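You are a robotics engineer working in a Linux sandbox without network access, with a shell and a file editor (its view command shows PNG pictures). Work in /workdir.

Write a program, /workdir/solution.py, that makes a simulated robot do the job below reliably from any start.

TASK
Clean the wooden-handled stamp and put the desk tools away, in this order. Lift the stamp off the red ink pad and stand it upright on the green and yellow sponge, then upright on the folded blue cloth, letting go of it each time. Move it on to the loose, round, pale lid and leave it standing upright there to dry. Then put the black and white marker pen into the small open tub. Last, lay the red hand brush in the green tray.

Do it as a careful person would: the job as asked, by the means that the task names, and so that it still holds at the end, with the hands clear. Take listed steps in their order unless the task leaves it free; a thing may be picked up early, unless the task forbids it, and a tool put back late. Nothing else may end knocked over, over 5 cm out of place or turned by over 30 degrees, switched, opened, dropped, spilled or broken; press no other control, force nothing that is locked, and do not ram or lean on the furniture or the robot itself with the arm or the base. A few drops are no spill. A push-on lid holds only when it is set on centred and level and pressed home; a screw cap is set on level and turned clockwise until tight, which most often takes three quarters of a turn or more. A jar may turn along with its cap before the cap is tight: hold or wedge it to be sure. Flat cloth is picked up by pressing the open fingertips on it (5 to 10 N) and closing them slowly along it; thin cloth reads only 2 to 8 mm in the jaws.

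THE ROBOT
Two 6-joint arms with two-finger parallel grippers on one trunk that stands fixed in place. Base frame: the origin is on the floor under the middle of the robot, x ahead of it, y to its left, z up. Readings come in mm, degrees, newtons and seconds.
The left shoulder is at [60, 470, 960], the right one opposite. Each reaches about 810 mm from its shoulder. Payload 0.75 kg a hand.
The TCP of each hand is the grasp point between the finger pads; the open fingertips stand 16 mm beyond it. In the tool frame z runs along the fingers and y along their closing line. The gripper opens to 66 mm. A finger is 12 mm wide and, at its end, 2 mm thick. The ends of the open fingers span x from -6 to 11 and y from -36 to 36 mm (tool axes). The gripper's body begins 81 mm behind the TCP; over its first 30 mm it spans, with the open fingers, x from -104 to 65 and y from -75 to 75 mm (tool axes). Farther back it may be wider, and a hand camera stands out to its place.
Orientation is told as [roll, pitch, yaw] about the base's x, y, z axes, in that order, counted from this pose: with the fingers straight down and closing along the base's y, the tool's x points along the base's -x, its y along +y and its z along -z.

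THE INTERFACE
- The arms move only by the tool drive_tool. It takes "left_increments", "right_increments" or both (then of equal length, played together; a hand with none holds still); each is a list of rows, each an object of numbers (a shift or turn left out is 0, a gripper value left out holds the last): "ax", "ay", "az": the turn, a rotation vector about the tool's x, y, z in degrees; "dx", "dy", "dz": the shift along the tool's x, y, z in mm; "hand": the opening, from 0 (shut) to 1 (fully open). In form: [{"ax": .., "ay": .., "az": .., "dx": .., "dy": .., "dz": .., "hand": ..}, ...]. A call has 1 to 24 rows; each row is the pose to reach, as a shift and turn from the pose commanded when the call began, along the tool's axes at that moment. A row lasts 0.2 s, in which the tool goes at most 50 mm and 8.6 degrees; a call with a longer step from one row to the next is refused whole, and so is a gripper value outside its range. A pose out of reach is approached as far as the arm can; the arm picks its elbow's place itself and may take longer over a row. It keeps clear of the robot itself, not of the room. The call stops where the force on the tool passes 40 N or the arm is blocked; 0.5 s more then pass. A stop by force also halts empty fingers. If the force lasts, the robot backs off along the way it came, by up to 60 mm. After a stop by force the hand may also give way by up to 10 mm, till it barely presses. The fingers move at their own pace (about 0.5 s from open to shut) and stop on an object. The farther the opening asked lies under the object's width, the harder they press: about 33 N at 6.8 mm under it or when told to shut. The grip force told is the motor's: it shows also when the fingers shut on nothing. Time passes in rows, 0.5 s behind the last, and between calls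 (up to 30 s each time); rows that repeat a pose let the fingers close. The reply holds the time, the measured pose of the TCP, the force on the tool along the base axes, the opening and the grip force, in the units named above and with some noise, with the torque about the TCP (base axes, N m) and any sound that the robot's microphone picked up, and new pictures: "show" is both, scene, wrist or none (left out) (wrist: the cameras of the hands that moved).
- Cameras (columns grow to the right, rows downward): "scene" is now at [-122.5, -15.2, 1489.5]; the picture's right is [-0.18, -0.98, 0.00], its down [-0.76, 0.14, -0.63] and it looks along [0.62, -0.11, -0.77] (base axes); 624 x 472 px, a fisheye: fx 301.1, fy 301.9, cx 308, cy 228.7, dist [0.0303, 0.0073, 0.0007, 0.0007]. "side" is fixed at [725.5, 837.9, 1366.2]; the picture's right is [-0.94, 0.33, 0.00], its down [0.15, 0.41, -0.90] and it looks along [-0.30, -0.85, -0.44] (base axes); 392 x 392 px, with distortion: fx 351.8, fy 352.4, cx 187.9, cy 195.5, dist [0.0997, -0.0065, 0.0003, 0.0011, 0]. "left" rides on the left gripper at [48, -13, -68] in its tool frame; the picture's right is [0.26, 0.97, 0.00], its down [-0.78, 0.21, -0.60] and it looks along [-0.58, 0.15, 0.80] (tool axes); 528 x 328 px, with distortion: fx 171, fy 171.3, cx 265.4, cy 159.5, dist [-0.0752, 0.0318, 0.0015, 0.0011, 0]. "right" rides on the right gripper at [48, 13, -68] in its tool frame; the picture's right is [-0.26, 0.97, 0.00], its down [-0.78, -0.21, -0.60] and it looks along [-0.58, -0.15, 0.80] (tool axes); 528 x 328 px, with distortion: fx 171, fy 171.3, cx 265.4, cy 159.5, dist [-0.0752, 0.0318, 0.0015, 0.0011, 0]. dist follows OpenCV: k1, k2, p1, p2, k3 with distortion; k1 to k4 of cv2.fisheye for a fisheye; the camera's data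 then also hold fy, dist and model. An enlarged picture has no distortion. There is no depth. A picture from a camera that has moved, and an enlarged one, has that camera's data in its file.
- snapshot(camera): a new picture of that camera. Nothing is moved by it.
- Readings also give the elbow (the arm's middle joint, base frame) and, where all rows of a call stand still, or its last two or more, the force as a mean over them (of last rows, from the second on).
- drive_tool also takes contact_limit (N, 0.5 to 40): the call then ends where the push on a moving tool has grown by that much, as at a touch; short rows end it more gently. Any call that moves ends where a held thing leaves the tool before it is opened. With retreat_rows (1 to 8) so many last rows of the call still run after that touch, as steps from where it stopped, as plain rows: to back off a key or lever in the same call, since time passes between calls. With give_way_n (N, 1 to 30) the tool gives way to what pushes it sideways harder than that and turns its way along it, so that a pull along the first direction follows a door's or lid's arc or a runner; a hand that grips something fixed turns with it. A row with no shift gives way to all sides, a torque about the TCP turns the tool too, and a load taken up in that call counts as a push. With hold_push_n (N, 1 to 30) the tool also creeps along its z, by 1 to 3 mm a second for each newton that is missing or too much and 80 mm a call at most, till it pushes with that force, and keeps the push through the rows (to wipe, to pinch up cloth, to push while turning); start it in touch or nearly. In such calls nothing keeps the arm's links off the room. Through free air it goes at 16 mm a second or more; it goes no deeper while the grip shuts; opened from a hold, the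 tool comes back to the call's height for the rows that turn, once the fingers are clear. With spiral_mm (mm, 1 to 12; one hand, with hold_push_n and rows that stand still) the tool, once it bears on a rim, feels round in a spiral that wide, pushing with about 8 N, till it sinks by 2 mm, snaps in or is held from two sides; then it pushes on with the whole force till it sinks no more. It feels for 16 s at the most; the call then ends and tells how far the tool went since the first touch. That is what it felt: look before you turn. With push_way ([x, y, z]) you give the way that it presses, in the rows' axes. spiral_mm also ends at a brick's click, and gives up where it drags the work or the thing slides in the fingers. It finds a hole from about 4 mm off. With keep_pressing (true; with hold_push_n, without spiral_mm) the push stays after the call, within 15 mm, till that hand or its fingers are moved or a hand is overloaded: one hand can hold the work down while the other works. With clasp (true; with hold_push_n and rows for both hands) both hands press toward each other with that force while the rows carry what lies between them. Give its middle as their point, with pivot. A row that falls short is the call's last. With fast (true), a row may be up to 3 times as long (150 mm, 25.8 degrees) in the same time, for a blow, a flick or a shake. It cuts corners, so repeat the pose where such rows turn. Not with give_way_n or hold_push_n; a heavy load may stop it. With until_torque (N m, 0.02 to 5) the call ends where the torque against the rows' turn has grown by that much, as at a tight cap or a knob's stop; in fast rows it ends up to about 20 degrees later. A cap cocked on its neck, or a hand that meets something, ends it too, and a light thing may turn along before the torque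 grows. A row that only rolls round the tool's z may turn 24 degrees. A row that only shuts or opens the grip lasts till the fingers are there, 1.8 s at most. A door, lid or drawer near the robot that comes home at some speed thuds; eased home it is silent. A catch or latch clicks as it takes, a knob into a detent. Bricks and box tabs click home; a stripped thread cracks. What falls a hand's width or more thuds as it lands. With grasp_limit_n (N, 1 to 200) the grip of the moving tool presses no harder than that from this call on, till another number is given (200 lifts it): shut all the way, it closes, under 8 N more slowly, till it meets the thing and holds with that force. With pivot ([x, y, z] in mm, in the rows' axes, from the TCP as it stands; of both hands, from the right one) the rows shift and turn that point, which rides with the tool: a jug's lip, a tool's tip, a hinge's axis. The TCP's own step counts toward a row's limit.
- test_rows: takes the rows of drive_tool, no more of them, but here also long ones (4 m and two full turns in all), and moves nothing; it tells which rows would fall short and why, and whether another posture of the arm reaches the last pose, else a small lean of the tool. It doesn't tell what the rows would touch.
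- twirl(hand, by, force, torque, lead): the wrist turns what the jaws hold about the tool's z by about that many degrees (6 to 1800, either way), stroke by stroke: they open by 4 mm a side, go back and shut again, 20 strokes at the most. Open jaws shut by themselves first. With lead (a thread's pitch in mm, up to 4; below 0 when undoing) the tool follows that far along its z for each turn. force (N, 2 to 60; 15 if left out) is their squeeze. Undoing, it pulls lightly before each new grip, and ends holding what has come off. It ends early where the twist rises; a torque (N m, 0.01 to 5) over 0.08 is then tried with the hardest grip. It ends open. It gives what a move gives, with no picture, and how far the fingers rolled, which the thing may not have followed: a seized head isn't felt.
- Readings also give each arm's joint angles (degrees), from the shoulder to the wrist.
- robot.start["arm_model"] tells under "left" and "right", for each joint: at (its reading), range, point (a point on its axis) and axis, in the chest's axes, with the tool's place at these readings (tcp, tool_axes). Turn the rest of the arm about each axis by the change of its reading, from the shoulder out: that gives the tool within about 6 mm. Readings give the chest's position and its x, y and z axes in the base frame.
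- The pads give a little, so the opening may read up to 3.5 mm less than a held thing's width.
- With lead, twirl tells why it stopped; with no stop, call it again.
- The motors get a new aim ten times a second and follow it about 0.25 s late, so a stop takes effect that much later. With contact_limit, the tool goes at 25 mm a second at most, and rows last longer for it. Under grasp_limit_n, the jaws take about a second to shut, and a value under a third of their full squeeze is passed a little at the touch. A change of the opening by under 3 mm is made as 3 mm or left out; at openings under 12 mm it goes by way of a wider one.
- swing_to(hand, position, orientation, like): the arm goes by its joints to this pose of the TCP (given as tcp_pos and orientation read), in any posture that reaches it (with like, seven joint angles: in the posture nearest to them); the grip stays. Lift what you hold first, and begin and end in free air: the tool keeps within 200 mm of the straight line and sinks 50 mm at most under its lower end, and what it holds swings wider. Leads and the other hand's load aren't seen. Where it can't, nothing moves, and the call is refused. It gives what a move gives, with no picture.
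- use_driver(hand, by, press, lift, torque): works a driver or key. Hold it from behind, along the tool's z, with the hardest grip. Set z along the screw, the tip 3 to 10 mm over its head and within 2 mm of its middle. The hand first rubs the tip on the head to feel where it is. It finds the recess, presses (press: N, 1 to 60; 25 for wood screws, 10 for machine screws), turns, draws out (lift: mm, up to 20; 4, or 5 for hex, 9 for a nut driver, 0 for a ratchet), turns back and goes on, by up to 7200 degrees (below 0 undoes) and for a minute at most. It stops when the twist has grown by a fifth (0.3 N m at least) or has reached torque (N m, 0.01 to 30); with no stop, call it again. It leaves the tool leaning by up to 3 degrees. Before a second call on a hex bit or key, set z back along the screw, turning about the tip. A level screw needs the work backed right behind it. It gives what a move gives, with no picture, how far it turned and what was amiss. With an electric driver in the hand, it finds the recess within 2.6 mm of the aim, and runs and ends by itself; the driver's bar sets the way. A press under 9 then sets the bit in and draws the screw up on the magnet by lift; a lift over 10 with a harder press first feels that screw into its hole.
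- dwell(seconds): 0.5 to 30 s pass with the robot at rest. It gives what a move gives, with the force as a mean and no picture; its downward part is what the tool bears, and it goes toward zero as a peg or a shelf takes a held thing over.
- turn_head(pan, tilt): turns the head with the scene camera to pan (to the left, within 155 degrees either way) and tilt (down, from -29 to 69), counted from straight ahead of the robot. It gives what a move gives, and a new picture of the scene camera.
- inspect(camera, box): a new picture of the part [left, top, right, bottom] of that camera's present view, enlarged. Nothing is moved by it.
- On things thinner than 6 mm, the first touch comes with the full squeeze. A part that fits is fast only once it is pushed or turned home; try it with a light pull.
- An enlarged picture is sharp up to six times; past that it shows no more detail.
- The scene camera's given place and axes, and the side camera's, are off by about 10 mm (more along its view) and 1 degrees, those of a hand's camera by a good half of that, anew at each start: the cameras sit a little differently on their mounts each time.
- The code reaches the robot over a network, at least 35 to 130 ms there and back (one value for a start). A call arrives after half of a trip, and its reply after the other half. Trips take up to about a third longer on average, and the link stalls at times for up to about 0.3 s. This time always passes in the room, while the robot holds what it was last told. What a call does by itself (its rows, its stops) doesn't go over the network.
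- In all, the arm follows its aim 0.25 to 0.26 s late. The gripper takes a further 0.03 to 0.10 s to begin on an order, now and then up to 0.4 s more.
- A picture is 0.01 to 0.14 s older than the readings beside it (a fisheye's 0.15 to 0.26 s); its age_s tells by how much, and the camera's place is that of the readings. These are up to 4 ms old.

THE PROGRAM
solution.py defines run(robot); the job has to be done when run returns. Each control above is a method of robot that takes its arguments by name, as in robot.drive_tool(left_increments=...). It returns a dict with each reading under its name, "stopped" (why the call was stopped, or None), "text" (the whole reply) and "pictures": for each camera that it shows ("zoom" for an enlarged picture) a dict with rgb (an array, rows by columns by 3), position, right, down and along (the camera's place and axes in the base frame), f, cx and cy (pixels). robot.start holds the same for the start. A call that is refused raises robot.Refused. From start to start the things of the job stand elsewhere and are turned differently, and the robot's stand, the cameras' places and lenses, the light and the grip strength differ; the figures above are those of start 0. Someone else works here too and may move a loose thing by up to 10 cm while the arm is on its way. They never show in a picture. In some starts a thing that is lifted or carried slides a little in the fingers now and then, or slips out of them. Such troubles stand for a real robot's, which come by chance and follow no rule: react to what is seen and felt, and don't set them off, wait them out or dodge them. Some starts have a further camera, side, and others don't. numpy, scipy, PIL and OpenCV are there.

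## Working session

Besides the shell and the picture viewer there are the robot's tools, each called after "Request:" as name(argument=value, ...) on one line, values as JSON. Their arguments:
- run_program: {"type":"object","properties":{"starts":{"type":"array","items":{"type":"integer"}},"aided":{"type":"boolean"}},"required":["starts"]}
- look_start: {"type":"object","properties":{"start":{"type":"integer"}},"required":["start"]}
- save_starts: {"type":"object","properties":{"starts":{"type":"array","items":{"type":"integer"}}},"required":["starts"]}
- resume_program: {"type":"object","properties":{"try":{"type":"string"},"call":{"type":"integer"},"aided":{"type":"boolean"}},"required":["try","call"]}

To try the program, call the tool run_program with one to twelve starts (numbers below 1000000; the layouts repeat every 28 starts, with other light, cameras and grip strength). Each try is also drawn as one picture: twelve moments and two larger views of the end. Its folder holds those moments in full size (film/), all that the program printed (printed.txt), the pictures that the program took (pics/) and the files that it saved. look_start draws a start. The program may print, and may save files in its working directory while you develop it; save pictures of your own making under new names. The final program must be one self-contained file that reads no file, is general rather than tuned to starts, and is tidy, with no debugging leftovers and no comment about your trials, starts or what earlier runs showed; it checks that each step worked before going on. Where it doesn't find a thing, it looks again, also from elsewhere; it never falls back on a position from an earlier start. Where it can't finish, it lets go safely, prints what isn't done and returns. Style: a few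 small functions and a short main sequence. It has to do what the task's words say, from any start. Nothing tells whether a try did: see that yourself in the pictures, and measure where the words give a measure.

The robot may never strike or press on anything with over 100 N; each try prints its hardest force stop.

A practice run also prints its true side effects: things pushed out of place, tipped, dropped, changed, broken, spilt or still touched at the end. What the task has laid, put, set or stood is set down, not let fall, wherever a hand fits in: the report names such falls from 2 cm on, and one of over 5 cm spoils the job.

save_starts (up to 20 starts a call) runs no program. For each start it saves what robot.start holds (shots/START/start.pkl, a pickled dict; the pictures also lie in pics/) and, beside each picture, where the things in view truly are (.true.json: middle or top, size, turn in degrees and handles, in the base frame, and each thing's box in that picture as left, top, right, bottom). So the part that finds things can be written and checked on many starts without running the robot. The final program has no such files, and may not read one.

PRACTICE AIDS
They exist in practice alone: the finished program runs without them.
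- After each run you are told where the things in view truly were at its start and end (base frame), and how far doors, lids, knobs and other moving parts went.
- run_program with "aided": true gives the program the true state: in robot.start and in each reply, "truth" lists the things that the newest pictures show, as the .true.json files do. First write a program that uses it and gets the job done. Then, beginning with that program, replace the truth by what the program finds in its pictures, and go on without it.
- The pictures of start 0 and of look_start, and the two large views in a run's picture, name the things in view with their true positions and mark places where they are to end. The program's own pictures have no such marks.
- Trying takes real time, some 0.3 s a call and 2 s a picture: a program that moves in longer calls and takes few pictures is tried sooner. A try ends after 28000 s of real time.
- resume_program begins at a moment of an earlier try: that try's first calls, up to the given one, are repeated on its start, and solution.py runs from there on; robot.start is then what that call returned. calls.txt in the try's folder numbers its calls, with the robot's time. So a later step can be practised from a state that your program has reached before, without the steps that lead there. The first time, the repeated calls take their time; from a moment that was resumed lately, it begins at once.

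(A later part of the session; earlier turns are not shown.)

View /workdir/m.png

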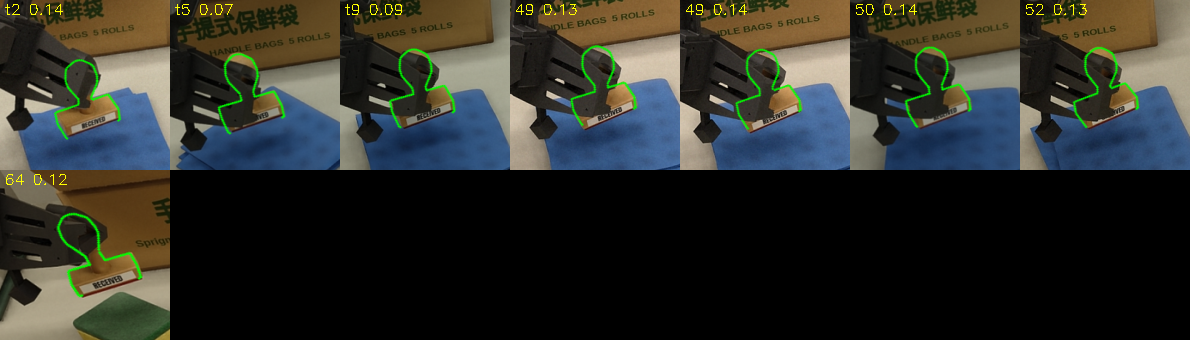

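```bash
cd /workdir; cat dev/build.sh; wc -l dev/main.py solution.py; sed -n 1,420p dev/main.py
```

```text
#!/bin/bash
cd /workdir/dev
if [ "$1" = final ]; then grep -v '#DBG' main.py > ../solution.py; else cat main.py dbg.py > ../solution.py; fi
python3 -c "import ast;ast.parse(open('/workdir/solution.py').read())" && wc -l ../solution.py
  824 dev/main.py
  863 solution.py
 1687 total
"""Clean the stamp on the sponge and the cloth, stand it on the lid, and put the pen and the brush away.

Things are found by fitting their outlines to colour masks. The scene camera surveys the desk, lines
a held thing up with its place and checks the outcome; the hand cameras guide the grasps.
Lengths are in mm, angles in degrees, places in the base frame.
"""
from collections import namedtuple
from itertools import dropwhile, product

import cv2
import numpy as np
from scipy.spatial.transform import Rotation

DESK = 860.0
UP = np.array([0.0, 0.0, 1.0])
FINGERS_DOWN = np.diag([-1.0, 1.0, -1.0])
Pose = namedtuple("Pose", "p R")


class Mishap(Exception):
    """A step did not work out, but may be tried again."""


# ---------------------------------------------------------------- geometry

def turn(x=0.0, y=0.0, z=0.0):
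    return Rotation.from_rotvec([x, y, z], degrees=True).as_matrix()


def bearing(v):
    return np.degrees(np.arctan2(v[1], v[0]))


def slant(v):
    """The angle between a direction and straight up."""
    return np.degrees(np.arctan2(np.hypot(v[0], v[1]), v[2]))


def wrap(angle):
    return (angle + 180) % 360 - 180


def facing(heading, tilt=0.0):
    """Tool axes with the fingers swung from straight down toward a heading."""
    return turn(z=heading) @ turn(y=-tilt) @ FINGERS_DOWN


def heading_of(tool):
    return bearing(tool.R[:, 1]) - 90


def placed(points, pose):
    return np.asarray(points) @ pose.R.T + pose.p


def relative(pose, frame):
    return Pose((pose.p - frame.p) @ frame.R, frame.R.T @ pose.R)


def shifted(pose, by):
    return Pose(pose.p + by, pose.R)


def at_height(pose, height):
    return Pose(np.r_[pose.p[:2], height], pose.R)


def apart(a, b):
    """The level distance between two poses."""
    return np.hypot(*(a.p - b.p)[:2])


def is_upright(pose):
    return abs(pose.R[2, 2]) > 0.8


# ---------------------------------------------------------------- shapes

def lathe(*profile):
    """Points of a round upright part, from (height, radius) pairs."""
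    a = np.radians(np.arange(7.5, 360, 15))
    return np.vstack([np.c_[r * np.cos(a), r * np.sin(a), np.full(len(a), z)] for z, r in profile])


def rod(*profile):
    """Points of a round part that lies along x, from (x, radius) pairs."""
    return lathe(*profile)[:, ::-1] + [0, 0, 9]


def slab(length, width, low, high, corner=1.0):
    """Points of a box with rounded upright edges."""
    ring = lathe((low, corner), (high, corner))
    return ring + np.sign(ring) * [length / 2 - corner, width / 2 - corner, 0]


def bar(*sections):
    """Points of a part along x with blunt corners, from (x, half width, low, high) sections."""
    return np.array([(x, side * w * k, z) for x, w, low, high in sections for side in (-1, 1)
                     for k, z in ((0.7, low), (1, low + 3), (1, high - 3), (0.7, high))])


# A shape is a list of coloured convex parts over its origin; a part without colour only hides edges.
# hidden_by names the colours that may cover it, band is the step of the search, yaws are the turns to try.
Shape = namedtuple("Shape", "parts hidden_by band yaws")
SHAPES = {
    "core": Shape([("wood", lathe((0, 15.5), (62, 15.5))), (None, lathe((56, 17), (64, 17)))], ["dark"], 4, [0]),
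    "stamp": Shape([("wood", slab(60, 28, 4, 18, 2)), (None, slab(54, 27, -2, 12)), ("wood", lathe((18, 7.5), (37, 6.6))),
                    ("wood", lathe((37, 6.6), (56, 15), (62, 15.6), (71, 14), (78, 7.5)))], ["dark"], 4, range(0, 360, 15)),
    "pen": Shape([("pale", rod((-59, 7.3), (19, 7.3)) + 1.5 * UP), ("sooty", rod((19, 9), (66, 9))), ("sooty", rod((-66, 8), (-59, 8)))],
                 ["red"], 5, range(0, 360, 8)),
    "brush": Shape([("red", bar((-130, 13, 50, 58), (-60, 18, 50, 65), (22, 16, 50, 68))),
                    ("red", bar((0, 11, 57, 72), (130, 12, 62, 78), (142, 6, 64, 77)))], ["dark"], 8, range(0, 360, 6)),
    "sponge": Shape([("moss", slab(90, 60, 29, 32, 9))], ["dark", "wood"], 7, range(0, 180, 12)),
    "cloth": Shape([("blue", slab(146, 146, 4, 20, 10))], ["dark", "wood"], 15, range(0, 90, 10)),
    "tub": Shape([("pale", lathe((2, 36), (67, 41)))], ["dark", "red"], 7, [0]),
    "lid": Shape([("pale", lathe((6, 45), (9, 45)))], ["dark", "wood"], 6, [0]),
    "tray": Shape([("green", slab(331, 171, 0, 40))], ["dark", "red", "wood"], 12, range(0, 180, 6)),
}
LOOKALIKES = {"lid": "tub", "stamp": "core"}  # the tub's mouth, and the brown core of a roll of labels
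UPRIGHT = Pose(np.zeros(3), np.eye(3))
FALLEN = {"stamp": [Pose(20 * UP, turn(x=95))], "brush": [Pose(18 * UP, turn(x=90)), Pose(18 * UP, turn(x=-90))]}
# A fallen stamp shows its label and its sole, so only its handle counts.
LYING = {**SHAPES, "stamp": Shape([*SHAPES["stamp"].parts[:1:-1], (None, slab(62, 32, 0, 21))], ["dark"], 4, range(0, 360, 15))}
# In the hand's shade the pen's barrel has the colour of the desk.
HELD = {**SHAPES, "pen": Shape([(None, SHAPES["pen"].parts[0][1]), *SHAPES["pen"].parts[1:]], [], 4, [0])}
# What shows of the pen when it leans on the tub's rim, over the tub's origin.
LEANING = Pose(np.array([24.0, 0.0, 52.0]), turn(y=-47) @ turn(z=180))
PEN_IN_TUB = Shape([*((colour, placed(points, LEANING)) for colour, points in HELD["pen"].parts), (None, lathe((0, 41), (67, 43)))],
                   [], 4, range(0, 360, 6))
FINGERTIP = np.array([(x * width, y, z) for z, width, ys in ((16, 4.5, (33.5, 34.7)), (-4, 8.9, (34.3, 45))) for x in (-1, 1) for y in ys])
FINGERTIPS = Shape([("dark", FINGERTIP), ("dark", FINGERTIP * [1, -1, 1])], [], 2.5, [0])


def middle_of(shape):
    return np.vstack([points for _, points in shape.parts]).mean(0)


# ---------------------------------------------------------------- seeing

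OTHER, HIDDEN, OWN = range(3)
VOTES = np.array([[-1, -0.7, -1], [0, 0, 0], [1, 0.3, -0.3]])  # by what lies inside and outside an outline


def colours(rgb):
    """Masks of the things' colours, judged against the colour of the desk top."""
    log = np.log(cv2.GaussianBlur(rgb.astype(np.float32), (0, 0), 0.9) + 4)
    tone = np.dstack([log[..., 0] - log[..., 1], log[..., 2] - log[..., 1], log[..., 1]])
    tint = np.maximum(abs(tone[..., 0] - 0.05) / 0.17, abs(tone[..., 1] + 0.15) / 0.25)
    grey = tone[tint <= max(1, tint.min())]
    desk = np.median(grey[grey[:, 2] > np.percentile(grey[:, 2], 92) - 0.45], axis=0)
    r, b, light = np.moveaxis(tone - desk, 2, 0)
    dark = (light < -1.0) & (abs(r) < 0.3) & (b > -0.4) | (light + np.maximum(r, b) < -1.8) & (r > 0)
    masks = {"wood": (r > 0.1) & (r < 0.62) & (b < -0.22) & (b > -0.35 - 2.6 * r) & ~dark,
             "red": (r > 0.45) & (b > -0.45) | (r > 0.8),
             "moss": (r < -0.22) & (b < 0.1) & (b > 1.2 * r - 0.1) & ~dark,
             "green": (r < -0.18) & (b < 1.2 * r - 0.1),
             "blue": (r < -0.22) & (b > 0.22),
             "pale": (b - r > 0.055) & (b < 0.28) & (b > -0.08) & (r < 0.01) & ~dark,
             "sooty": cv2.morphologyEx(np.uint8((light < -0.75) & (abs(r) < 0.3) & (b > -0.25)), cv2.MORPH_CLOSE, np.ones((5, 5))),
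             "dark": dark}
    return {name: cv2.morphologyEx(mask.astype(np.uint8), cv2.MORPH_OPEN, np.ones((3, 3))) for name, mask in masks.items()}


class View:
    """An undistorted picture with its camera and its colour masks."""

    def __init__(self, picture):
        self.eye, self.f, along = picture["position"], picture["f"], picture["along"]
        self.K = np.array([self.f * picture["right"] + picture["cx"] * along, self.f * picture["down"] + picture["cy"] * along, along])
        self.masks = colours(picture["rgb"])
        self.rgb, self.id = picture["rgb"], picture.get("id")  #DBG

    def project(self, points):
        h = (points - self.eye) @ self.K.T
        return h[..., :2] / np.maximum(h[..., 2:], 5)

    def scale(self, points):
        """Pixels per mm at these points."""
        return self.f / np.maximum((points - self.eye) @ self.K[2], 40)

    def spots(self, colour, height):
        """Where the pixels of a colour lie if they are at this height."""
        pixels = 4 * np.argwhere(self.masks[colour][::4, ::4])[:, ::-1]
        rays = np.c_[pixels, np.ones(len(pixels))] @ np.linalg.inv(self.K).T
        return self.eye + rays * (height - self.eye[2]) / np.minimum(rays[:, 2:], -0.02)

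    def blank(self, shape, pose):
        """Take a known thing out of its colour's mask."""
        colour, points = shape.parts[0]
        cv2.fillConvexPoly(self.masks[colour], cv2.convexHull(self.project(placed(points, pose)).astype(np.int32)), 0)

    def share(self, shape, pose):
        """How much of a shape's outline lies within the picture."""
        pixels = self.project(self.outline(shape, pose, 100)[0])
        return ((pixels > 0) & (pixels < self.masks["dark"].shape[::-1])).all(1).mean()

    def evidence(self, shape):
        """For each part of a shape, whether a pixel has its colour, may hide it, or is something else."""
        cover = sum((self.masks[colour] for colour in shape.hidden_by), 0 * self.masks["dark"])
        hidden = cv2.dilate(cover, np.ones((7, 7))) > 0
        layers = np.array([np.where(self.masks.get(colour, 0), OWN, hidden) for colour, _ in shape.parts], np.uint8)
        layers[:, [0, -1]] = layers[:, :, [0, -1]] = HIDDEN
        return layers

    def outline(self, shape, pose, count):
        """Points along a shape's silhouette, their normals in the picture, and the parts they belong to."""
        rims, samples = [], []
        for _, points in shape.parts:
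            world = placed(points, pose)
            rim = world[cv2.convexHull(self.project(world).astype(np.float32), returnPoints=False)[:, 0]]
            edges = self.project(np.roll(rim, -1, axis=0)) - self.project(rim)
            lengths = np.linalg.norm(edges, axis=1) + 1e-9
            rims.append((rim, lengths, edges[:, ::-1] * [1, -1] / lengths[:, None]))
        spacing = sum(lengths.sum() for _, lengths, _ in rims) / count
        for part, (rim, lengths, normals) in enumerate(rims):
            if shape.parts[part][0]:
                at = np.interp(np.arange(0, lengths.sum(), spacing), np.r_[0, lengths.cumsum()], range(len(rim) + 1))
                i = at.astype(int) % len(rim)
                samples.append(np.c_[rim[i] + (at % 1)[:, None] * (np.roll(rim, -1, axis=0) - rim)[i], normals[i], 0 * i + part])
        samples = np.vstack(samples)
        for rim, _, normals in rims:
            outside = self.project(samples[:, :3]) @ normals.T - (self.project(rim) * normals).sum(1)
            samples = samples[outside.max(1) > -0.1]
        return samples[:, :3], samples[:, 3:5], samples[:, 5].astype(int)


def read(layers, parts, pixels):
    columns, rows = np.moveaxis(np.rint(pixels).astype(int), -1, 0)
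    return layers[parts, np.clip(rows, 0, layers.shape[1] - 1), np.clip(columns, 0, layers.shape[2] - 1)]


def votes(view, layers, outline, band, shifts):
    """How well an outline, shifted in each of these ways, parts a thing's colour from the rest (1 at best)."""
    points, normals, parts = outline
    pixels, across = view.project(points + shifts[:, None]), normals * band * view.scale(points)[:, None]
    return VOTES[read(layers, parts, pixels - across), read(layers, parts, pixels + across)].sum(1) / (len(points) + 5)


def refine(view, layers, shape, pose, leeway):
    """Pull a shape's outline on to the colour edges near it; returns the score and the pose."""
    middle, x, leeway = middle_of(shape), np.zeros(6), np.array(leeway, float)

    def moved(by):
        rotation = turn(*by[3:] * leeway[3:]) @ pose.R
        return Pose(pose.p + by[:3] * leeway[:3] + (pose.R - rotation) @ middle, rotation)

    for reach in np.geomspace(2 * shape.band, 2.5, 10):
        points, normals, parts = view.outline(shape, moved(x), 300)
        own, scale, steps = (points - moved(x).p) @ moved(x).R, view.scale(points), np.linspace(-reach, reach, 41)
        lines = read(layers, parts, view.project(points) + steps[:, None, None] * scale[:, None] * normals)
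        edges = np.where((lines[:-1] == OWN) & (lines[1:] == OTHER), steps[:-1, None] + reach / 40, 1e3)
        gaps = edges[abs(edges).argmin(0), range(len(points))]
        nudged = np.array([view.project(placed(own, moved(x + 0.01 * unit))) for unit in np.eye(6)])
        slopes = ((nudged - view.project(points)) * normals).sum(2) / scale / 0.01
        weights = 2 * np.maximum(1 - (gaps / reach) ** 2, 0) ** 2 / reach ** 2
        x += np.linalg.solve(slopes * weights @ slopes.T + np.eye(6), slopes @ (weights * gaps) - x)
    return votes(view, layers, view.outline(shape, moved(x), 300), shape.band / 2 + 0.5, np.zeros((1, 3)))[0], moved(x)


def best(findings):
    return max(findings, key=lambda finding: finding[0], default=(0.0, None))


def fit(view, shape, guesses, reach, leeway):
    """The score and pose of a shape's best fit within reach (level, upright) of any of the guesses.

    leeway tells how far it may then still be off, along and about the base axes."""
    steps = [np.arange(-(span // shape.band), span // shape.band + 1) * shape.band for span in (reach[0], *reach)]
    layers, shifts, rough = view.evidence(shape), np.array(list(product(*steps))), []
    for guess in guesses:
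        scores = votes(view, layers, view.outline(shape, guess, 100), shape.band, shifts)
        rough.append((scores.max(), shifted(guess, shifts[scores.argmax()])))
    rough.sort(key=lambda finding: -finding[0])
    return best(refine(view, layers, shape, pose, leeway) for _, pose in rough[:5])


def leeway_of(pose, level, upright, lean):
    return (level, level, upright, lean, lean, 10) if is_upright(pose) else (level, level, upright, 12, 12, 10)


def search(view, name, point, radius, upright=0.1, lean=0.01):
    """Fit a thing wherever its colour shows around a point of the level that it rests on, however it lies."""
    findings = []
    for posture in [UPRIGHT, *FALLEN.get(name, [])]:
        shape = SHAPES[name] if posture is UPRIGHT else LYING[name]
        middle = placed(middle_of(shape), posture)
        spots = view.spots(shape.parts[0][0], point[2] + middle[2]) - point
        cells, counts = np.unique(np.round(spots[np.hypot(*spots.T[:2]) < radius] / 80) * [80, 80, 0], axis=0, return_counts=True)
        guesses = [Pose(point + cell + posture.p - turn(z=yaw) @ middle * [1, 1, 0], turn(z=yaw) @ posture.R)
                   for cell in cells[counts > 5] for yaw in shape.yaws]
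        score, pose = fit(view, shape, guesses, (44, 0), leeway_of(posture, 20, upright, lean))
        findings.append((score - 0.1 * (posture is not UPRIGHT), pose))
        if findings[0][0] > 0.5:
            break
    return best(findings)


# ---------------------------------------------------------------- moving

class Arm:
    """One arm. It moves on arcs about its shoulder and makes up for its friction by moving again."""

    REACH = 580  # from the shoulder to the wrist, which lies 200 behind the TCP

    def __init__(self, robot, side, sign, resting_azimuth):
        self.robot, self.side, self.sign, self.reading = robot, side, sign, robot.start
        self.shoulder = np.array([60.0, 470.0 * sign, 960.0])
        self.rest = self.from_polar([resting_azimuth, 255, 200, 0, 0, 0])
        self.mount = (0.22, np.zeros(3))  # score and size of the hand camera's shift on its mount
        self.taken_at = None  # the tool's pose where it took up what it holds

    @property
    def pose(self):
        angles = self.reading[self.side + "_orientation"]
        return Pose(np.array(self.reading[self.side + "_tcp_pos"]), Rotation.from_euler("xyz", angles, degrees=True).as_matrix() @ FINGERS_DOWN)

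    @property
    def gap(self):
        return self.reading[self.side + "_finger_gap"]

    def azimuth(self, point):
        return bearing(point - self.shoulder)

    def stretch(self, pose):
        return np.linalg.norm(pose.p - 200 * pose.R[:, 2] - self.shoulder)

    def pointing(self, point, tilt):
        """Tool axes that face away from the shoulder; askew at tilts where the wrist could come straight and lock."""
        return facing(self.azimuth(point) - 18 * self.sign * (tilt > 45), tilt)

    def to_polar(self, pose):
        """Azimuth, radius and height from the shoulder, then the tool's lean and roll as the arm sees them."""
        offset, axes = pose.p - self.shoulder, turn(z=-self.azimuth(pose.p)) @ pose.R @ FINGERS_DOWN
        lean = Rotation.align_vectors([axes[:, 2]], [UP])[0]
        return np.r_[bearing(offset), np.hypot(*offset[:2]), offset[2], lean.as_rotvec(degrees=True)[:2], bearing(lean.inv().apply(axes[:, 0]))]

    def from_polar(self, q):
        return Pose(self.shoulder + turn(z=q[0]) @ [q[1], 0, q[2]], turn(z=q[0]) @ turn(q[3], q[4]) @ turn(z=q[5]) @ FINGERS_DOWN)

    def within_reach(self, pose, drop=0):
        """The pose, leant outward about a point so far below the TCP if the arm is too short for it."""
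        axis = np.cross(turn(z=self.azimuth(pose.p))[:, 0], UP)
        leans = [turn(*angle * axis) for angle in range(40)]
        leant = [Pose(pose.p + drop * (lean[:, 2] - UP), lean @ pose.R) for lean in leans]
        return next((option for option in leant if self.stretch(option) < self.REACH), leant[-1])

    def drive(self, rows, **options):
        self.reading = self.robot.drive_tool(**{self.side + "_increments": rows}, **options)
        return self.reading["stopped"]

    def move(self, goal, step=30, **options):
        """Go to a pose; returns why the arm stopped early, if it did."""
        origin = self.pose
        start, end = self.to_polar(origin), self.to_polar(self.within_reach(goal))
        probe = [self.from_polar(q) for q in np.linspace(start, end, 11)]
        hops = [relative(b, a) for a, b in zip(probe, probe[1:])]
        count = 10 * max(max(np.linalg.norm(hop.p) / step, np.degrees(Rotation.from_matrix(hop.R).magnitude()) / 6) for hop in hops)
        path = [self.from_polar(q) for q in [*np.linspace(start, end, int(count) + 2)[1:], end]]
        while path:
            hops = [relative(pose, origin) for pose in path[:24]]
            rows = [[*hop.p, *Rotation.from_matrix(hop.R).as_rotvec(degrees=True)] for hop in hops]
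            stopped = self.drive([dict(zip(("dx", "dy", "dz", "ax", "ay", "az"), map(float, row))) for row in rows], **options)
            if stopped:
                log("   STOP", stopped[:110])  #DBG
                log_move(self, goal)  #DBG
                return stopped
            origin, path = path[:24][-1], path[24:]
        log_move(self, goal)  #DBG

    def go(self, goal, tolerance=40, step=30):
        """Move through free air until the tool is near enough to a pose."""
        for _ in range(4):
            stopped = self.move(goal, step)
            if stopped:
                raise Mishap(stopped)
            if np.linalg.norm(self.pose.p - goal.p) < tolerance:
                break
        if np.linalg.norm(self.pose.p - goal.p) > 40:
            raise Mishap("the arm did not get to its goal")

    def rise(self, height):
        """Lift the tool, drawing it in where the elbow would come too straight."""
        for _ in range(3):
            if self.pose.p[2] < height - 15:
                goal = at_height(self.pose, height)
                excess = max(self.stretch(goal) - max(self.stretch(self.pose), 550), 0)
                self.move(shifted(goal, turn(z=self.azimuth(goal.p)) @ [-excess, 0, 0]))

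    def park(self):
        if np.linalg.norm(self.pose.p - self.rest.p) > 60:
            self.rise(1070)
            self.move(self.rest, step=45)

    def touch_down(self):
        """Creep straight down till something bears the tool."""
        for _ in range(6):
            before = self.pose.p[2]
            self.drive([{}] * 12, hold_push_n=4, push_way=(-self.pose.R[2]).tolist())
            log_move(self, self.pose)  #DBG
            if before - self.pose.p[2] < 3:
                break

    def grip(self, opening):
        self.drive([{"hand": opening / 66}] * 2)
        log("   grip", opening, "gap", self.gap)  #DBG

    def look(self):
        """A view from the hand camera, whose true place is worked out from the open fingertips."""
        view = View(self.robot.inspect(camera=self.side, box=[100, 0, 428, 328])["pictures"]["zoom"])
        score, tips = fit(view, FINGERTIPS, [self.pose], (16, 18), (10, 10, 18, 1, 1, 1))
        log_fit("tips", view, FINGERTIPS, score, tips, np.round(-relative(tips, self.pose).p, 1))  #DBG
        self.mount = best([self.mount, (score, -relative(tips, self.pose).p)])
        view.eye = view.eye + self.pose.R @ self.mount[1]
        return view


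# ---------------------------------------------------------------- the desk and its things

class Desk:
    """Keeps track of where the things are."""
```

```bash
cd /workdir; sed -n 420,860p dev/main.py
```

```text
    """Keeps track of where the things are."""

    TILES = [np.array([470.0, y, DESK]) for y in (230, -150, -530)]

    def __init__(self, robot):
        self.robot, self.places, self.heights, self.tried = robot, {}, {"stamp": DESK + 14}, []
        self.arms = [Arm(robot, "left", 1, 15), Arm(robot, "right", -1, -100)]
        for arm in self.arms:
            arm.look()
        self.camera = robot.turn_head(pan=-15, tilt=50)["pictures"]["scene"]

    def look(self, point, radius):
        """An enlarged view from the fisheye scene camera."""
        camera, offset = self.camera, point - self.camera["position"]
        across = np.array([offset @ camera["right"], offset @ camera["down"]])
        angle = np.arctan2(np.hypot(*across), offset @ camera["along"])
        middle = [camera["cx"], camera["cy"]] + camera["f"] * angle * across / (np.hypot(*across) + 1e-9)
        half = camera["f"] * np.arctan(radius / np.linalg.norm(offset))
        box = np.clip([middle - half, middle + half], 0, camera["rgb"].shape[1::-1])
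        return View(self.robot.inspect(camera="scene", box=box.astype(int).ravel().tolist())["pictures"]["zoom"])

    def park_arms(self):
        for arm in self.arms:
            arm.park()

    def clear_views(self):
        """Views of the whole desk with the arms out of the way."""
        self.park_arms()
        return [(self.look(tile, 330), tile, 380) for tile in self.TILES]

    def ever_wider_views(self, name):
        """Where the thing was, then the whole desk, then from above with each hand."""
        if name in self.places:
            yield [(self.look(self.places[name].p, 230), self.places[name].p, 200)]
        yield self.clear_views()
        for tile in self.TILES:
            arm = self.arms[int(tile[1] < 0)]
            arm.go(Pose(tile + [-130, 0, 260], facing(0)))
            views = [(arm.look(), tile, 380)]
            arm.park()
            yield views

    def spot(self, name, views, sure=0.42):
        """Note a thing's place if these views show it; a poorer match will do where it was before."""
        lookalike = LOOKALIKES.get(name)
        if lookalike in self.places:
            for view, _, _ in views:
                view.blank(SHAPES[lookalike], self.places[lookalike])
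        height = self.heights.get(name, DESK)
        score, pose = best(search(view, name, np.r_[point[:2], height], radius) for view, point, radius in views)
        log_fit(name, min(views, key=lambda v: np.linalg.norm(v[1] - pose.p) if pose else 0)[0], SHAPES[name], score, pose)  #DBG
        found = score > sure or score > 0.25 and name in self.places and apart(pose, self.places[name]) < 20
        if found:
            self.places[name] = pose
        return found

    def glance(self, name):
        """A view of a thing that the hand may partly hide; its place is brought up to date if it shows."""
        view = self.look(self.places[name].p + 50 * UP, 230)
        self.spot(name, [(view, self.places[name].p, 200)], sure=0.3)
        return view

    def survey(self):
        views = self.clear_views()
        for name in SHAPES:
            self.spot(name, views, sure=0.7 if name == "core" else 0.42)

    def forget(self, name):
        self.places.pop(name, None)
        self.heights[name] = min(self.heights.get(name, DESK), DESK + 14)

    def find(self, name):
        if not any(self.spot(name, views) for views in self.ever_wider_views(name)):
            raise Mishap(f"the {name} is nowhere to be seen")
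        return self.places[name]


# ---------------------------------------------------------------- grasps and settings

FLOORS = {"sponge": 32, "cloth": 20, "lid": 9, "tub": 4, "tray": 4}  # over the desk


def stamp_grasps(arm, stamp):
    """By the knob; a fallen stamp so that the hand can stand it up."""
    knob, axis = placed([0, 0, 61], stamp), stamp.R[:, 2]
    if is_upright(stamp):
        return [Pose(knob, arm.pointing(knob, tilt)) for tilt in (30, 40, 50, 60)]
    return [Pose(knob, facing(bearing(axis), max(68 - slant(axis), -28)))]


def pen_grasps(arm, pen):
    """Near either end, with the long part toward the tool's x."""
    return [Pose(placed([43 * end, 0, 16], pen), facing(bearing(end * pen.R[:, 0]))) for end in (-1, 1)]


def brush_grasps(arm, brush):
    """Where it balances; a fallen brush by the root of its handle."""
    point, tilts = ([-20, 0, 66], (0, 22)) if is_upright(brush) else ([40, 0, 66], (0, 0))
    return [Pose(placed(point, brush), facing(bearing(end * brush.R[:, 0]), tilt)) for end in (-1, 1) for tilt in tilts]


def tool_over(spot, foot, axes):
    """The tool's pose that puts a point of the held thing on a spot."""
    return Pose(spot - axes @ foot, axes)


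def tilt_for(axis):
    """The tilt of the fingers that makes an axis of the held thing point up."""
    return np.degrees(np.arctan2(-axis[0], -axis[2]))


def levelling_tilt(held):
    """The tilt of the fingers that levels a long thing."""
    return tilt_for(-np.sign(held.R[0, 0]) * held.R[:, 0]) - 90


def stamp_setting(arm, held, place, heading):
    """On the middle of its place, or a little nearer if that is at the end of the arm's reach."""
    outward = turn(z=arm.azimuth(place.p))[:, 0]
    spot = place.p - outward * np.clip((place.p - arm.shoulder) @ outward - 720, 0, 30)
    return tool_over(spot, held.p, arm.pointing(spot, tilt_for(held.R[:, 2])))


def pen_setting(arm, held, tub, heading):
    """Leaning in the tub."""
    heading = arm.azimuth(tub.p) - 25 * arm.sign
    spot = tub.p + turn(z=heading) @ [-14, 0, 10]
    return tool_over(spot, placed([64 * np.sign(held.R[0, 0]), 0, 9], held), facing(heading, levelling_tilt(held) + 62))


def brush_setting(arm, held, tray, heading):
    """Along the tray, turned as little as need be, and toward its near side if it is far away."""
    heading += wrap(2 * (bearing(tray.R[:, 0]) - heading)) / 2
    inward = tray.R[:, 1] * np.sign((arm.shoulder - tray.p) @ tray.R[:, 1])
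    spot = tray.p + inward * np.clip(np.hypot(*(tray.p - arm.shoulder)[:2]) - 540, 0, 36)
    foot = placed([-6, 0, 0], held) if is_upright(held) else placed([0, 0, 35], held) + [0, 0, 18]
    return tool_over(spot, foot, facing(heading, levelling_tilt(held)))


# How each thing is handled: the ways to grasp and to set it, the distance from which the hand first looks at it, the
# jaws' opening as they come, the lift over its place before it goes down, how far it may seem turned in the hand, and
# how much more the hand sags when it sets the thing than when it grasps it.
Handling = namedtuple("Handling", "grasps setting distance opening hover slack sag")
HANDLING = {"stamp": Handling(stamp_grasps, stamp_setting, 135, 66, 45, 0.1, 0),
            "pen": Handling(pen_grasps, pen_setting, 135, 38, 95, 5, 10),
            "brush": Handling(brush_grasps, brush_setting, 150, 66, 70, 3, 0)}
CARRY = 1025  # the TCP's height with a thing in the hand


def floor_of(desk, target):
    return at_height(desk.places[target], DESK + FLOORS[target])


def crowding(desk, name, grasp):
    """How far the tall things come into the room that the hand needs for a grasp."""
    tall = [placed([(x, 0, 0) for x in range(-half, half + 1, 10)], desk.places[other])
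            for other, half in (("brush", 140), ("stamp", 10), ("tub", 20), ("core", 0)) if other != name and other in desk.places]
    return max([0.0] + [110 - np.hypot(*(points - grasp.p).T[:2]).min() for points in tall])


def choose_grasp(desk, arms, name, thing, target):
    """The arm and the grasp that leave most reach and room at both ends of the way; another if that fails twice."""
    how = HANDLING[name]

    def cost(arm, grasp):
        setting = how.setting(arm, relative(thing, grasp), floor_of(desk, target), heading_of(grasp))
        ends = [(arm.stretch(end), abs(arm.to_polar(end)[5])) for end in (shifted(grasp, 20 * UP), shifted(setting, 30 * UP))]
        strain = sum(max(stretch - 545, 0) + max(stretch - 575, 0) + 3 * max(roll - 155, 0) + 0.03 * roll for stretch, roll in ends)
        return strain + crowding(desk, name, grasp) + 30 * (1 + grasp.R[2, 2]) + 0.02 * arm.stretch(grasp)

    options = [(cost(arm, grasp) + 70 * (desk.tried.count((name, target, arm, index)) // 2), arm, index)
               for arm in arms for index, grasp in enumerate(how.grasps(arm, thing))]
    log("   options", [(round(c), a.side[0], i) for c, a, i in options])  #DBG
    return min(options, key=lambda option: option[0])[1:]


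# ---------------------------------------------------------------- picking up

def lookout(name, thing, grasp):
    """The tool's pose from which the hand camera sees all of a thing."""
    axes = facing(heading_of(grasp), np.clip(tilt_for(grasp.R[2]), 0, 30))
    return Pose(placed(middle_of(SHAPES[name]), thing) - axes @ [-32, 0, HANDLING[name].distance], axes)


def sight(arm, name, expected, reach):
    """A thing's pose by the hand camera, with the slant taken out that the arm's sag adds."""
    view, shape = arm.look(), SHAPES[name] if is_upright(expected) else LYING[name]
    guesses = [Pose(expected.p, turn(z=yaw) @ expected.R) for yaw in (0, -8, 8)]
    depth = reach / 3 if name == "stamp" or is_upright(expected) else 2
    score, pose = fit(view, shape, guesses, (reach, depth), leeway_of(expected, 15, depth, 3))
    score /= max(view.share(shape, pose), 0.2)
    log_fit("hand:" + name, view, shape, score, pose, np.round(pose.p - expected.p, 1))  #DBG
    if score < 0.55 and reach > 30:
        score, pose = best([(score, pose), search(view, name, np.r_[expected.p[:2], DESK], 170, depth, 3)])
        log_fit("hand:search:" + name, view, shape, score, pose, np.round(pose.p - expected.p, 1))  #DBG
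    if score < (0.3 if reach > 30 else -0.45):  # close up, the hand's shade spoils the colours
        raise Mishap(f"the {name} is not where it was")
    level = turn(z=bearing(pose.R[:, 0])) if is_upright(pose) else pose.R
    pivot = relative(HANDLING[name].grasps(arm, pose)[0], pose).p
    return Pose(pose.p + (pose.R - level) @ pivot, level)


def approach(desk, arm, name, target):
    """Close in on a thing under the hand camera's eye; returns the thing's pose and the grasp."""
    grasps, thing = HANDLING[name].grasps, desk.places[name]
    for _ in range(3):
        choice = choose_grasp(desk, [arm], name, thing, target)[1]
        above, expected = lookout(name, thing, grasps(arm, thing)[choice]), thing
        if apart(arm.pose, above) > 80 or abs(wrap(heading_of(arm.pose) - heading_of(above))) > 30:
            arm.rise(1070)
            arm.go(at_height(above, 1080))
        arm.go(above)
        thing = sight(arm, name, expected, 60)
        if apart(thing, expected) < 60 and np.trace(thing.R @ expected.R.T) > 2.8:
            break
    else:
        raise Mishap(f"the {name} can't be made out")
    desk.tried.append((name, target, arm, choice))
    grasp = grasps(arm, thing)[choice]
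    arm.go(shifted(grasp, -55 * grasp.R[:, 2]), 6)
    thing = sight(arm, name, thing, 18)
    return thing, grasps(arm, thing)[choice]


def way_out(desk, pen, skew):
    """The sideways shift that takes the pen out from under the brush's handle."""
    if "brush" not in desk.places:
        return np.zeros(3)
    brush = shifted(desk.places["brush"], skew)
    points = placed([(x, 0, 0) for x in range(-67, 68, 10)], relative(pen, brush))
    side = np.sign(points[:, 1].mean())
    return side * brush.R[:, 1] * max([0.0] + [42 - side * y for x, y, _ in points if abs(x) < 165])


def check_hold(arm, name):
    if not 10 < arm.gap < 45:
        raise Mishap(f"the {name} is not in the hand")


def pick(desk, arm, name, target):
    """Take a thing up; returns its pose in the hand, and how the arm's readings differ from the scene camera's."""
    thing, grasp = approach(desk, arm, name, target)
    arm.grip(HANDLING[name].opening)
    grasp = at_height(grasp, max(grasp.p[2], DESK + 16))
    arm.go(shifted(grasp, -30 * grasp.R[:, 2]), 3)
    if name == "pen":
        arm.touch_down()
        thing = at_height(thing, arm.pose.p[2] - 16)
        arm.move(shifted(arm.pose, 3 * UP))  # so that the fingertips don't scrape
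    else:
        arm.go(shifted(grasp, -12 * grasp.R[:, 2]))
        arm.go(grasp, 6)
        thing = at_height(thing, np.clip(desk.places[name].p[2], thing.p[2] - 3, thing.p[2] + 12))
    arm.grip(0)
    log_truth(name, "grasped")  #DBG
    check_hold(arm, name)
    held, arm.taken_at = relative(thing, arm.pose), arm.pose
    skew = (thing.p - desk.places[name].p) * [1, 1, 0] * (apart(thing, desk.places[name]) < 60)
    aside = way_out(desk, thing, skew) if name == "pen" else np.zeros(3)
    if aside.any():
        arm.go(shifted(arm.pose, 22 * UP), 6)
        arm.go(shifted(arm.pose, aside))
    arm.rise(CARRY)
    log_truth(name, "lifted")  #DBG
    check_hold(arm, name)
    return held, skew + HANDLING[name].sag * UP


# ---------------------------------------------------------------- putting down

def line_up(desk, arm, name, target, held, skew):
    """Bring a held thing over its place, as the scene camera sees both; returns the tool's pose for setting it down."""
    how, heading = HANDLING[name], heading_of(arm.pose)
    for looks in range(6):
        setting = arm.within_reach(how.setting(arm, held, shifted(floor_of(desk, target), skew), heading), drop=60)
        hover = shifted(setting, how.hover * UP)
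        if looks and apart(arm.pose, hover) < 6:
            break
        height = max(hover.p[2] + 20, CARRY * (apart(arm.pose, hover) > 40))
        arm.rise(height)
        arm.go(at_height(hover, height))
        arm.go(hover, 5)
        check_hold(arm, name)
        pivoted = [Pose(arm.pose.p, arm.pose.R @ turn(y=k * how.slack)) for k in (0, -2, 2)]
        guesses = [Pose(placed(held.p, tool) - offset, tool.R @ held.R) for tool in pivoted for offset in (skew, skew * UP)]
        view = desk.glance(target)
        score, seen = fit(view, HELD[name], guesses, (48, 0), (20, 20, 0.1, how.slack, how.slack, 5))
        by_arm = Pose(placed(held.p, arm.pose), arm.pose.R @ held.R)  #DBG
        log_fit("held:" + name, view, HELD[name], score, seen, np.round(seen.p + skew - by_arm.p, 1), np.round(Rotation.from_matrix(seen.R @ by_arm.R.T).as_rotvec(degrees=True)))  #DBG
        if score > 0.06:
            held = relative(shifted(seen, skew), arm.pose)
    return setting


def put(desk, arm, name, target, held, skew):
    """Set a held thing down on its place; if it comes to bear at the wrong height or the place has moved, aim anew."""
    for _ in range(3):
        setting = line_up(desk, arm, name, target, held, skew)
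        aimed_at = desk.places[target]
        log_truth(name, "hover")  #DBG
        arm.go(shifted(setting, 22 * UP), step=10)
        if name == "pen":  # it would turn in the fingers before the touch is felt
            arm.go(setting, 4, step=5)
        else:
            arm.touch_down()
        check_hold(arm, name)
        log_truth(name, "down"); log("   dz %.1f" % (arm.pose.p[2] - setting.p[2]))  #DBG
        desk.glance(target)
        if abs(arm.pose.p[2] - setting.p[2]) < 15 and apart(desk.places[target], aimed_at) < 20:
            break
    let_go(arm)
    desk.heights[name], desk.places[name] = DESK + FLOORS[target], floor_of(desk, target)


def let_go(arm):
    arm.grip(min(66, arm.gap + 32))
    arm.taken_at = None
    arm.move(shifted(arm.pose, -55 * arm.pose.R[:, 2] + 35 * UP))
    arm.grip(66)
    arm.rise(1070)


def retreat(arm):
    """After a mishap: put back what is still in the hand, and get out of the way."""
    if arm.taken_at and arm.gap > 5:
        arm.rise(CARRY)
        arm.move(at_height(arm.taken_at, CARRY))
        arm.touch_down()
    if arm.gap < 60:
        let_go(arm)
    arm.park()


# ---------------------------------------------------------------- the job

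def stamp_stands_on(desk, target):
    place, stamp = desk.find(target), desk.find("stamp")
    room = {"sponge": (28, 18), "cloth": (55, 55), "lid": (18, 18)}[target]
    log("   offset", np.round(relative(stamp, place).p[:2], 1))  #DBG
    return is_upright(stamp) and all(abs(relative(stamp, place).p[:2]) < room)


def pen_leans_in(desk, target):
    """A black end sticks out of the tub or shows in its mouth, and no pen lies beside it."""
    desk.park_arms()  # they are black, too
    tub = desk.find(target)
    view, guesses = desk.look(tub.p + 40 * UP, 230), [Pose(tub.p, turn(z=yaw)) for yaw in PEN_IN_TUB.yaws]
    score, pose = fit(view, PEN_IN_TUB, guesses, (8, 0), (5, 5, 3, 3, 3, 5))
    log_fit("pen in tub", view, PEN_IN_TUB, score, pose)  #DBG
    in_mouth = np.hypot(*(view.spots("sooty", DESK + 67) - tub.p).T[:2]) < 34
    return (score > 0.3 or in_mouth.sum() > 4) and search(view, "pen", tub.p, 200)[0] < 0.55


def brush_lies_in(desk, target):
    """By its two ends, or by the red in the tray's mouth where the wall hides too much of it."""
    tray = desk.find(target)
    view = desk.look(tray.p, 230)
    if desk.spot("brush", [(view, tray.p, 200)]):
        ends = placed([(-130, 0, 55), (142, 0, 70)], relative(desk.places["brush"], tray))
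        log("   ends", np.round(ends[:, :2]).tolist())  #DBG
        return (abs(ends[:, :2]) < [175, 92]).all()
    red = (view.spots("red", DESK + 40) - tray.p) @ tray.R
    along = red[(abs(red[:, :2]) < [175, 92]).all(1), 0]
    return len(along) > 0 and np.ptp(along) > 230


def is_in_place(desk, name, target):
    try:
        return {"stamp": stamp_stands_on, "pen": pen_leans_in, "brush": brush_lies_in}[name](desk, target)
    except Mishap:
        return False


def transfer(desk, name, target):
    """Move a thing to its place, again if need be, until it is seen to be there."""
    for _ in range(6):
        try:
            desk.find(target)
            arm = choose_grasp(desk, desk.arms, name, desk.find(name), target)[0]
            log("==", name, target, arm.side)  #DBG
            desk.arms[arm is desk.arms[0]].park()
            put(desk, arm, name, target, *pick(desk, arm, name, target))
            log_truth(name, "left"); log_truth(target, "left")  #DBG
        except (Mishap, desk.robot.Refused) as mishap:
            print(f"{name} to {target}: {mishap}")
            desk.forget(name)
            for arm in desk.arms:
                retreat(arm)
        if is_in_place(desk, name, target):
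            print(f"The {name} is {'on' if name == 'stamp' else 'in'} the {target}.")
            return True
    return False


STEPS = [("stamp", "sponge"), ("stamp", "cloth"), ("stamp", "lid"), ("pen", "tub"), ("brush", "tray")]


def run(robot):
    desk = Desk(robot)
    desk.survey()
    todo = list(dropwhile(lambda step: transfer(desk, *step), STEPS))
    if not todo:
        todo = [step for step in STEPS[2:] if not (is_in_place(desk, *step) or transfer(desk, *step))]  # these must still hold
    desk.park_arms()
    print("Not done: " + ", ".join(f"{name} to {target}" for name, target in todo) if todo else "Done.")
```

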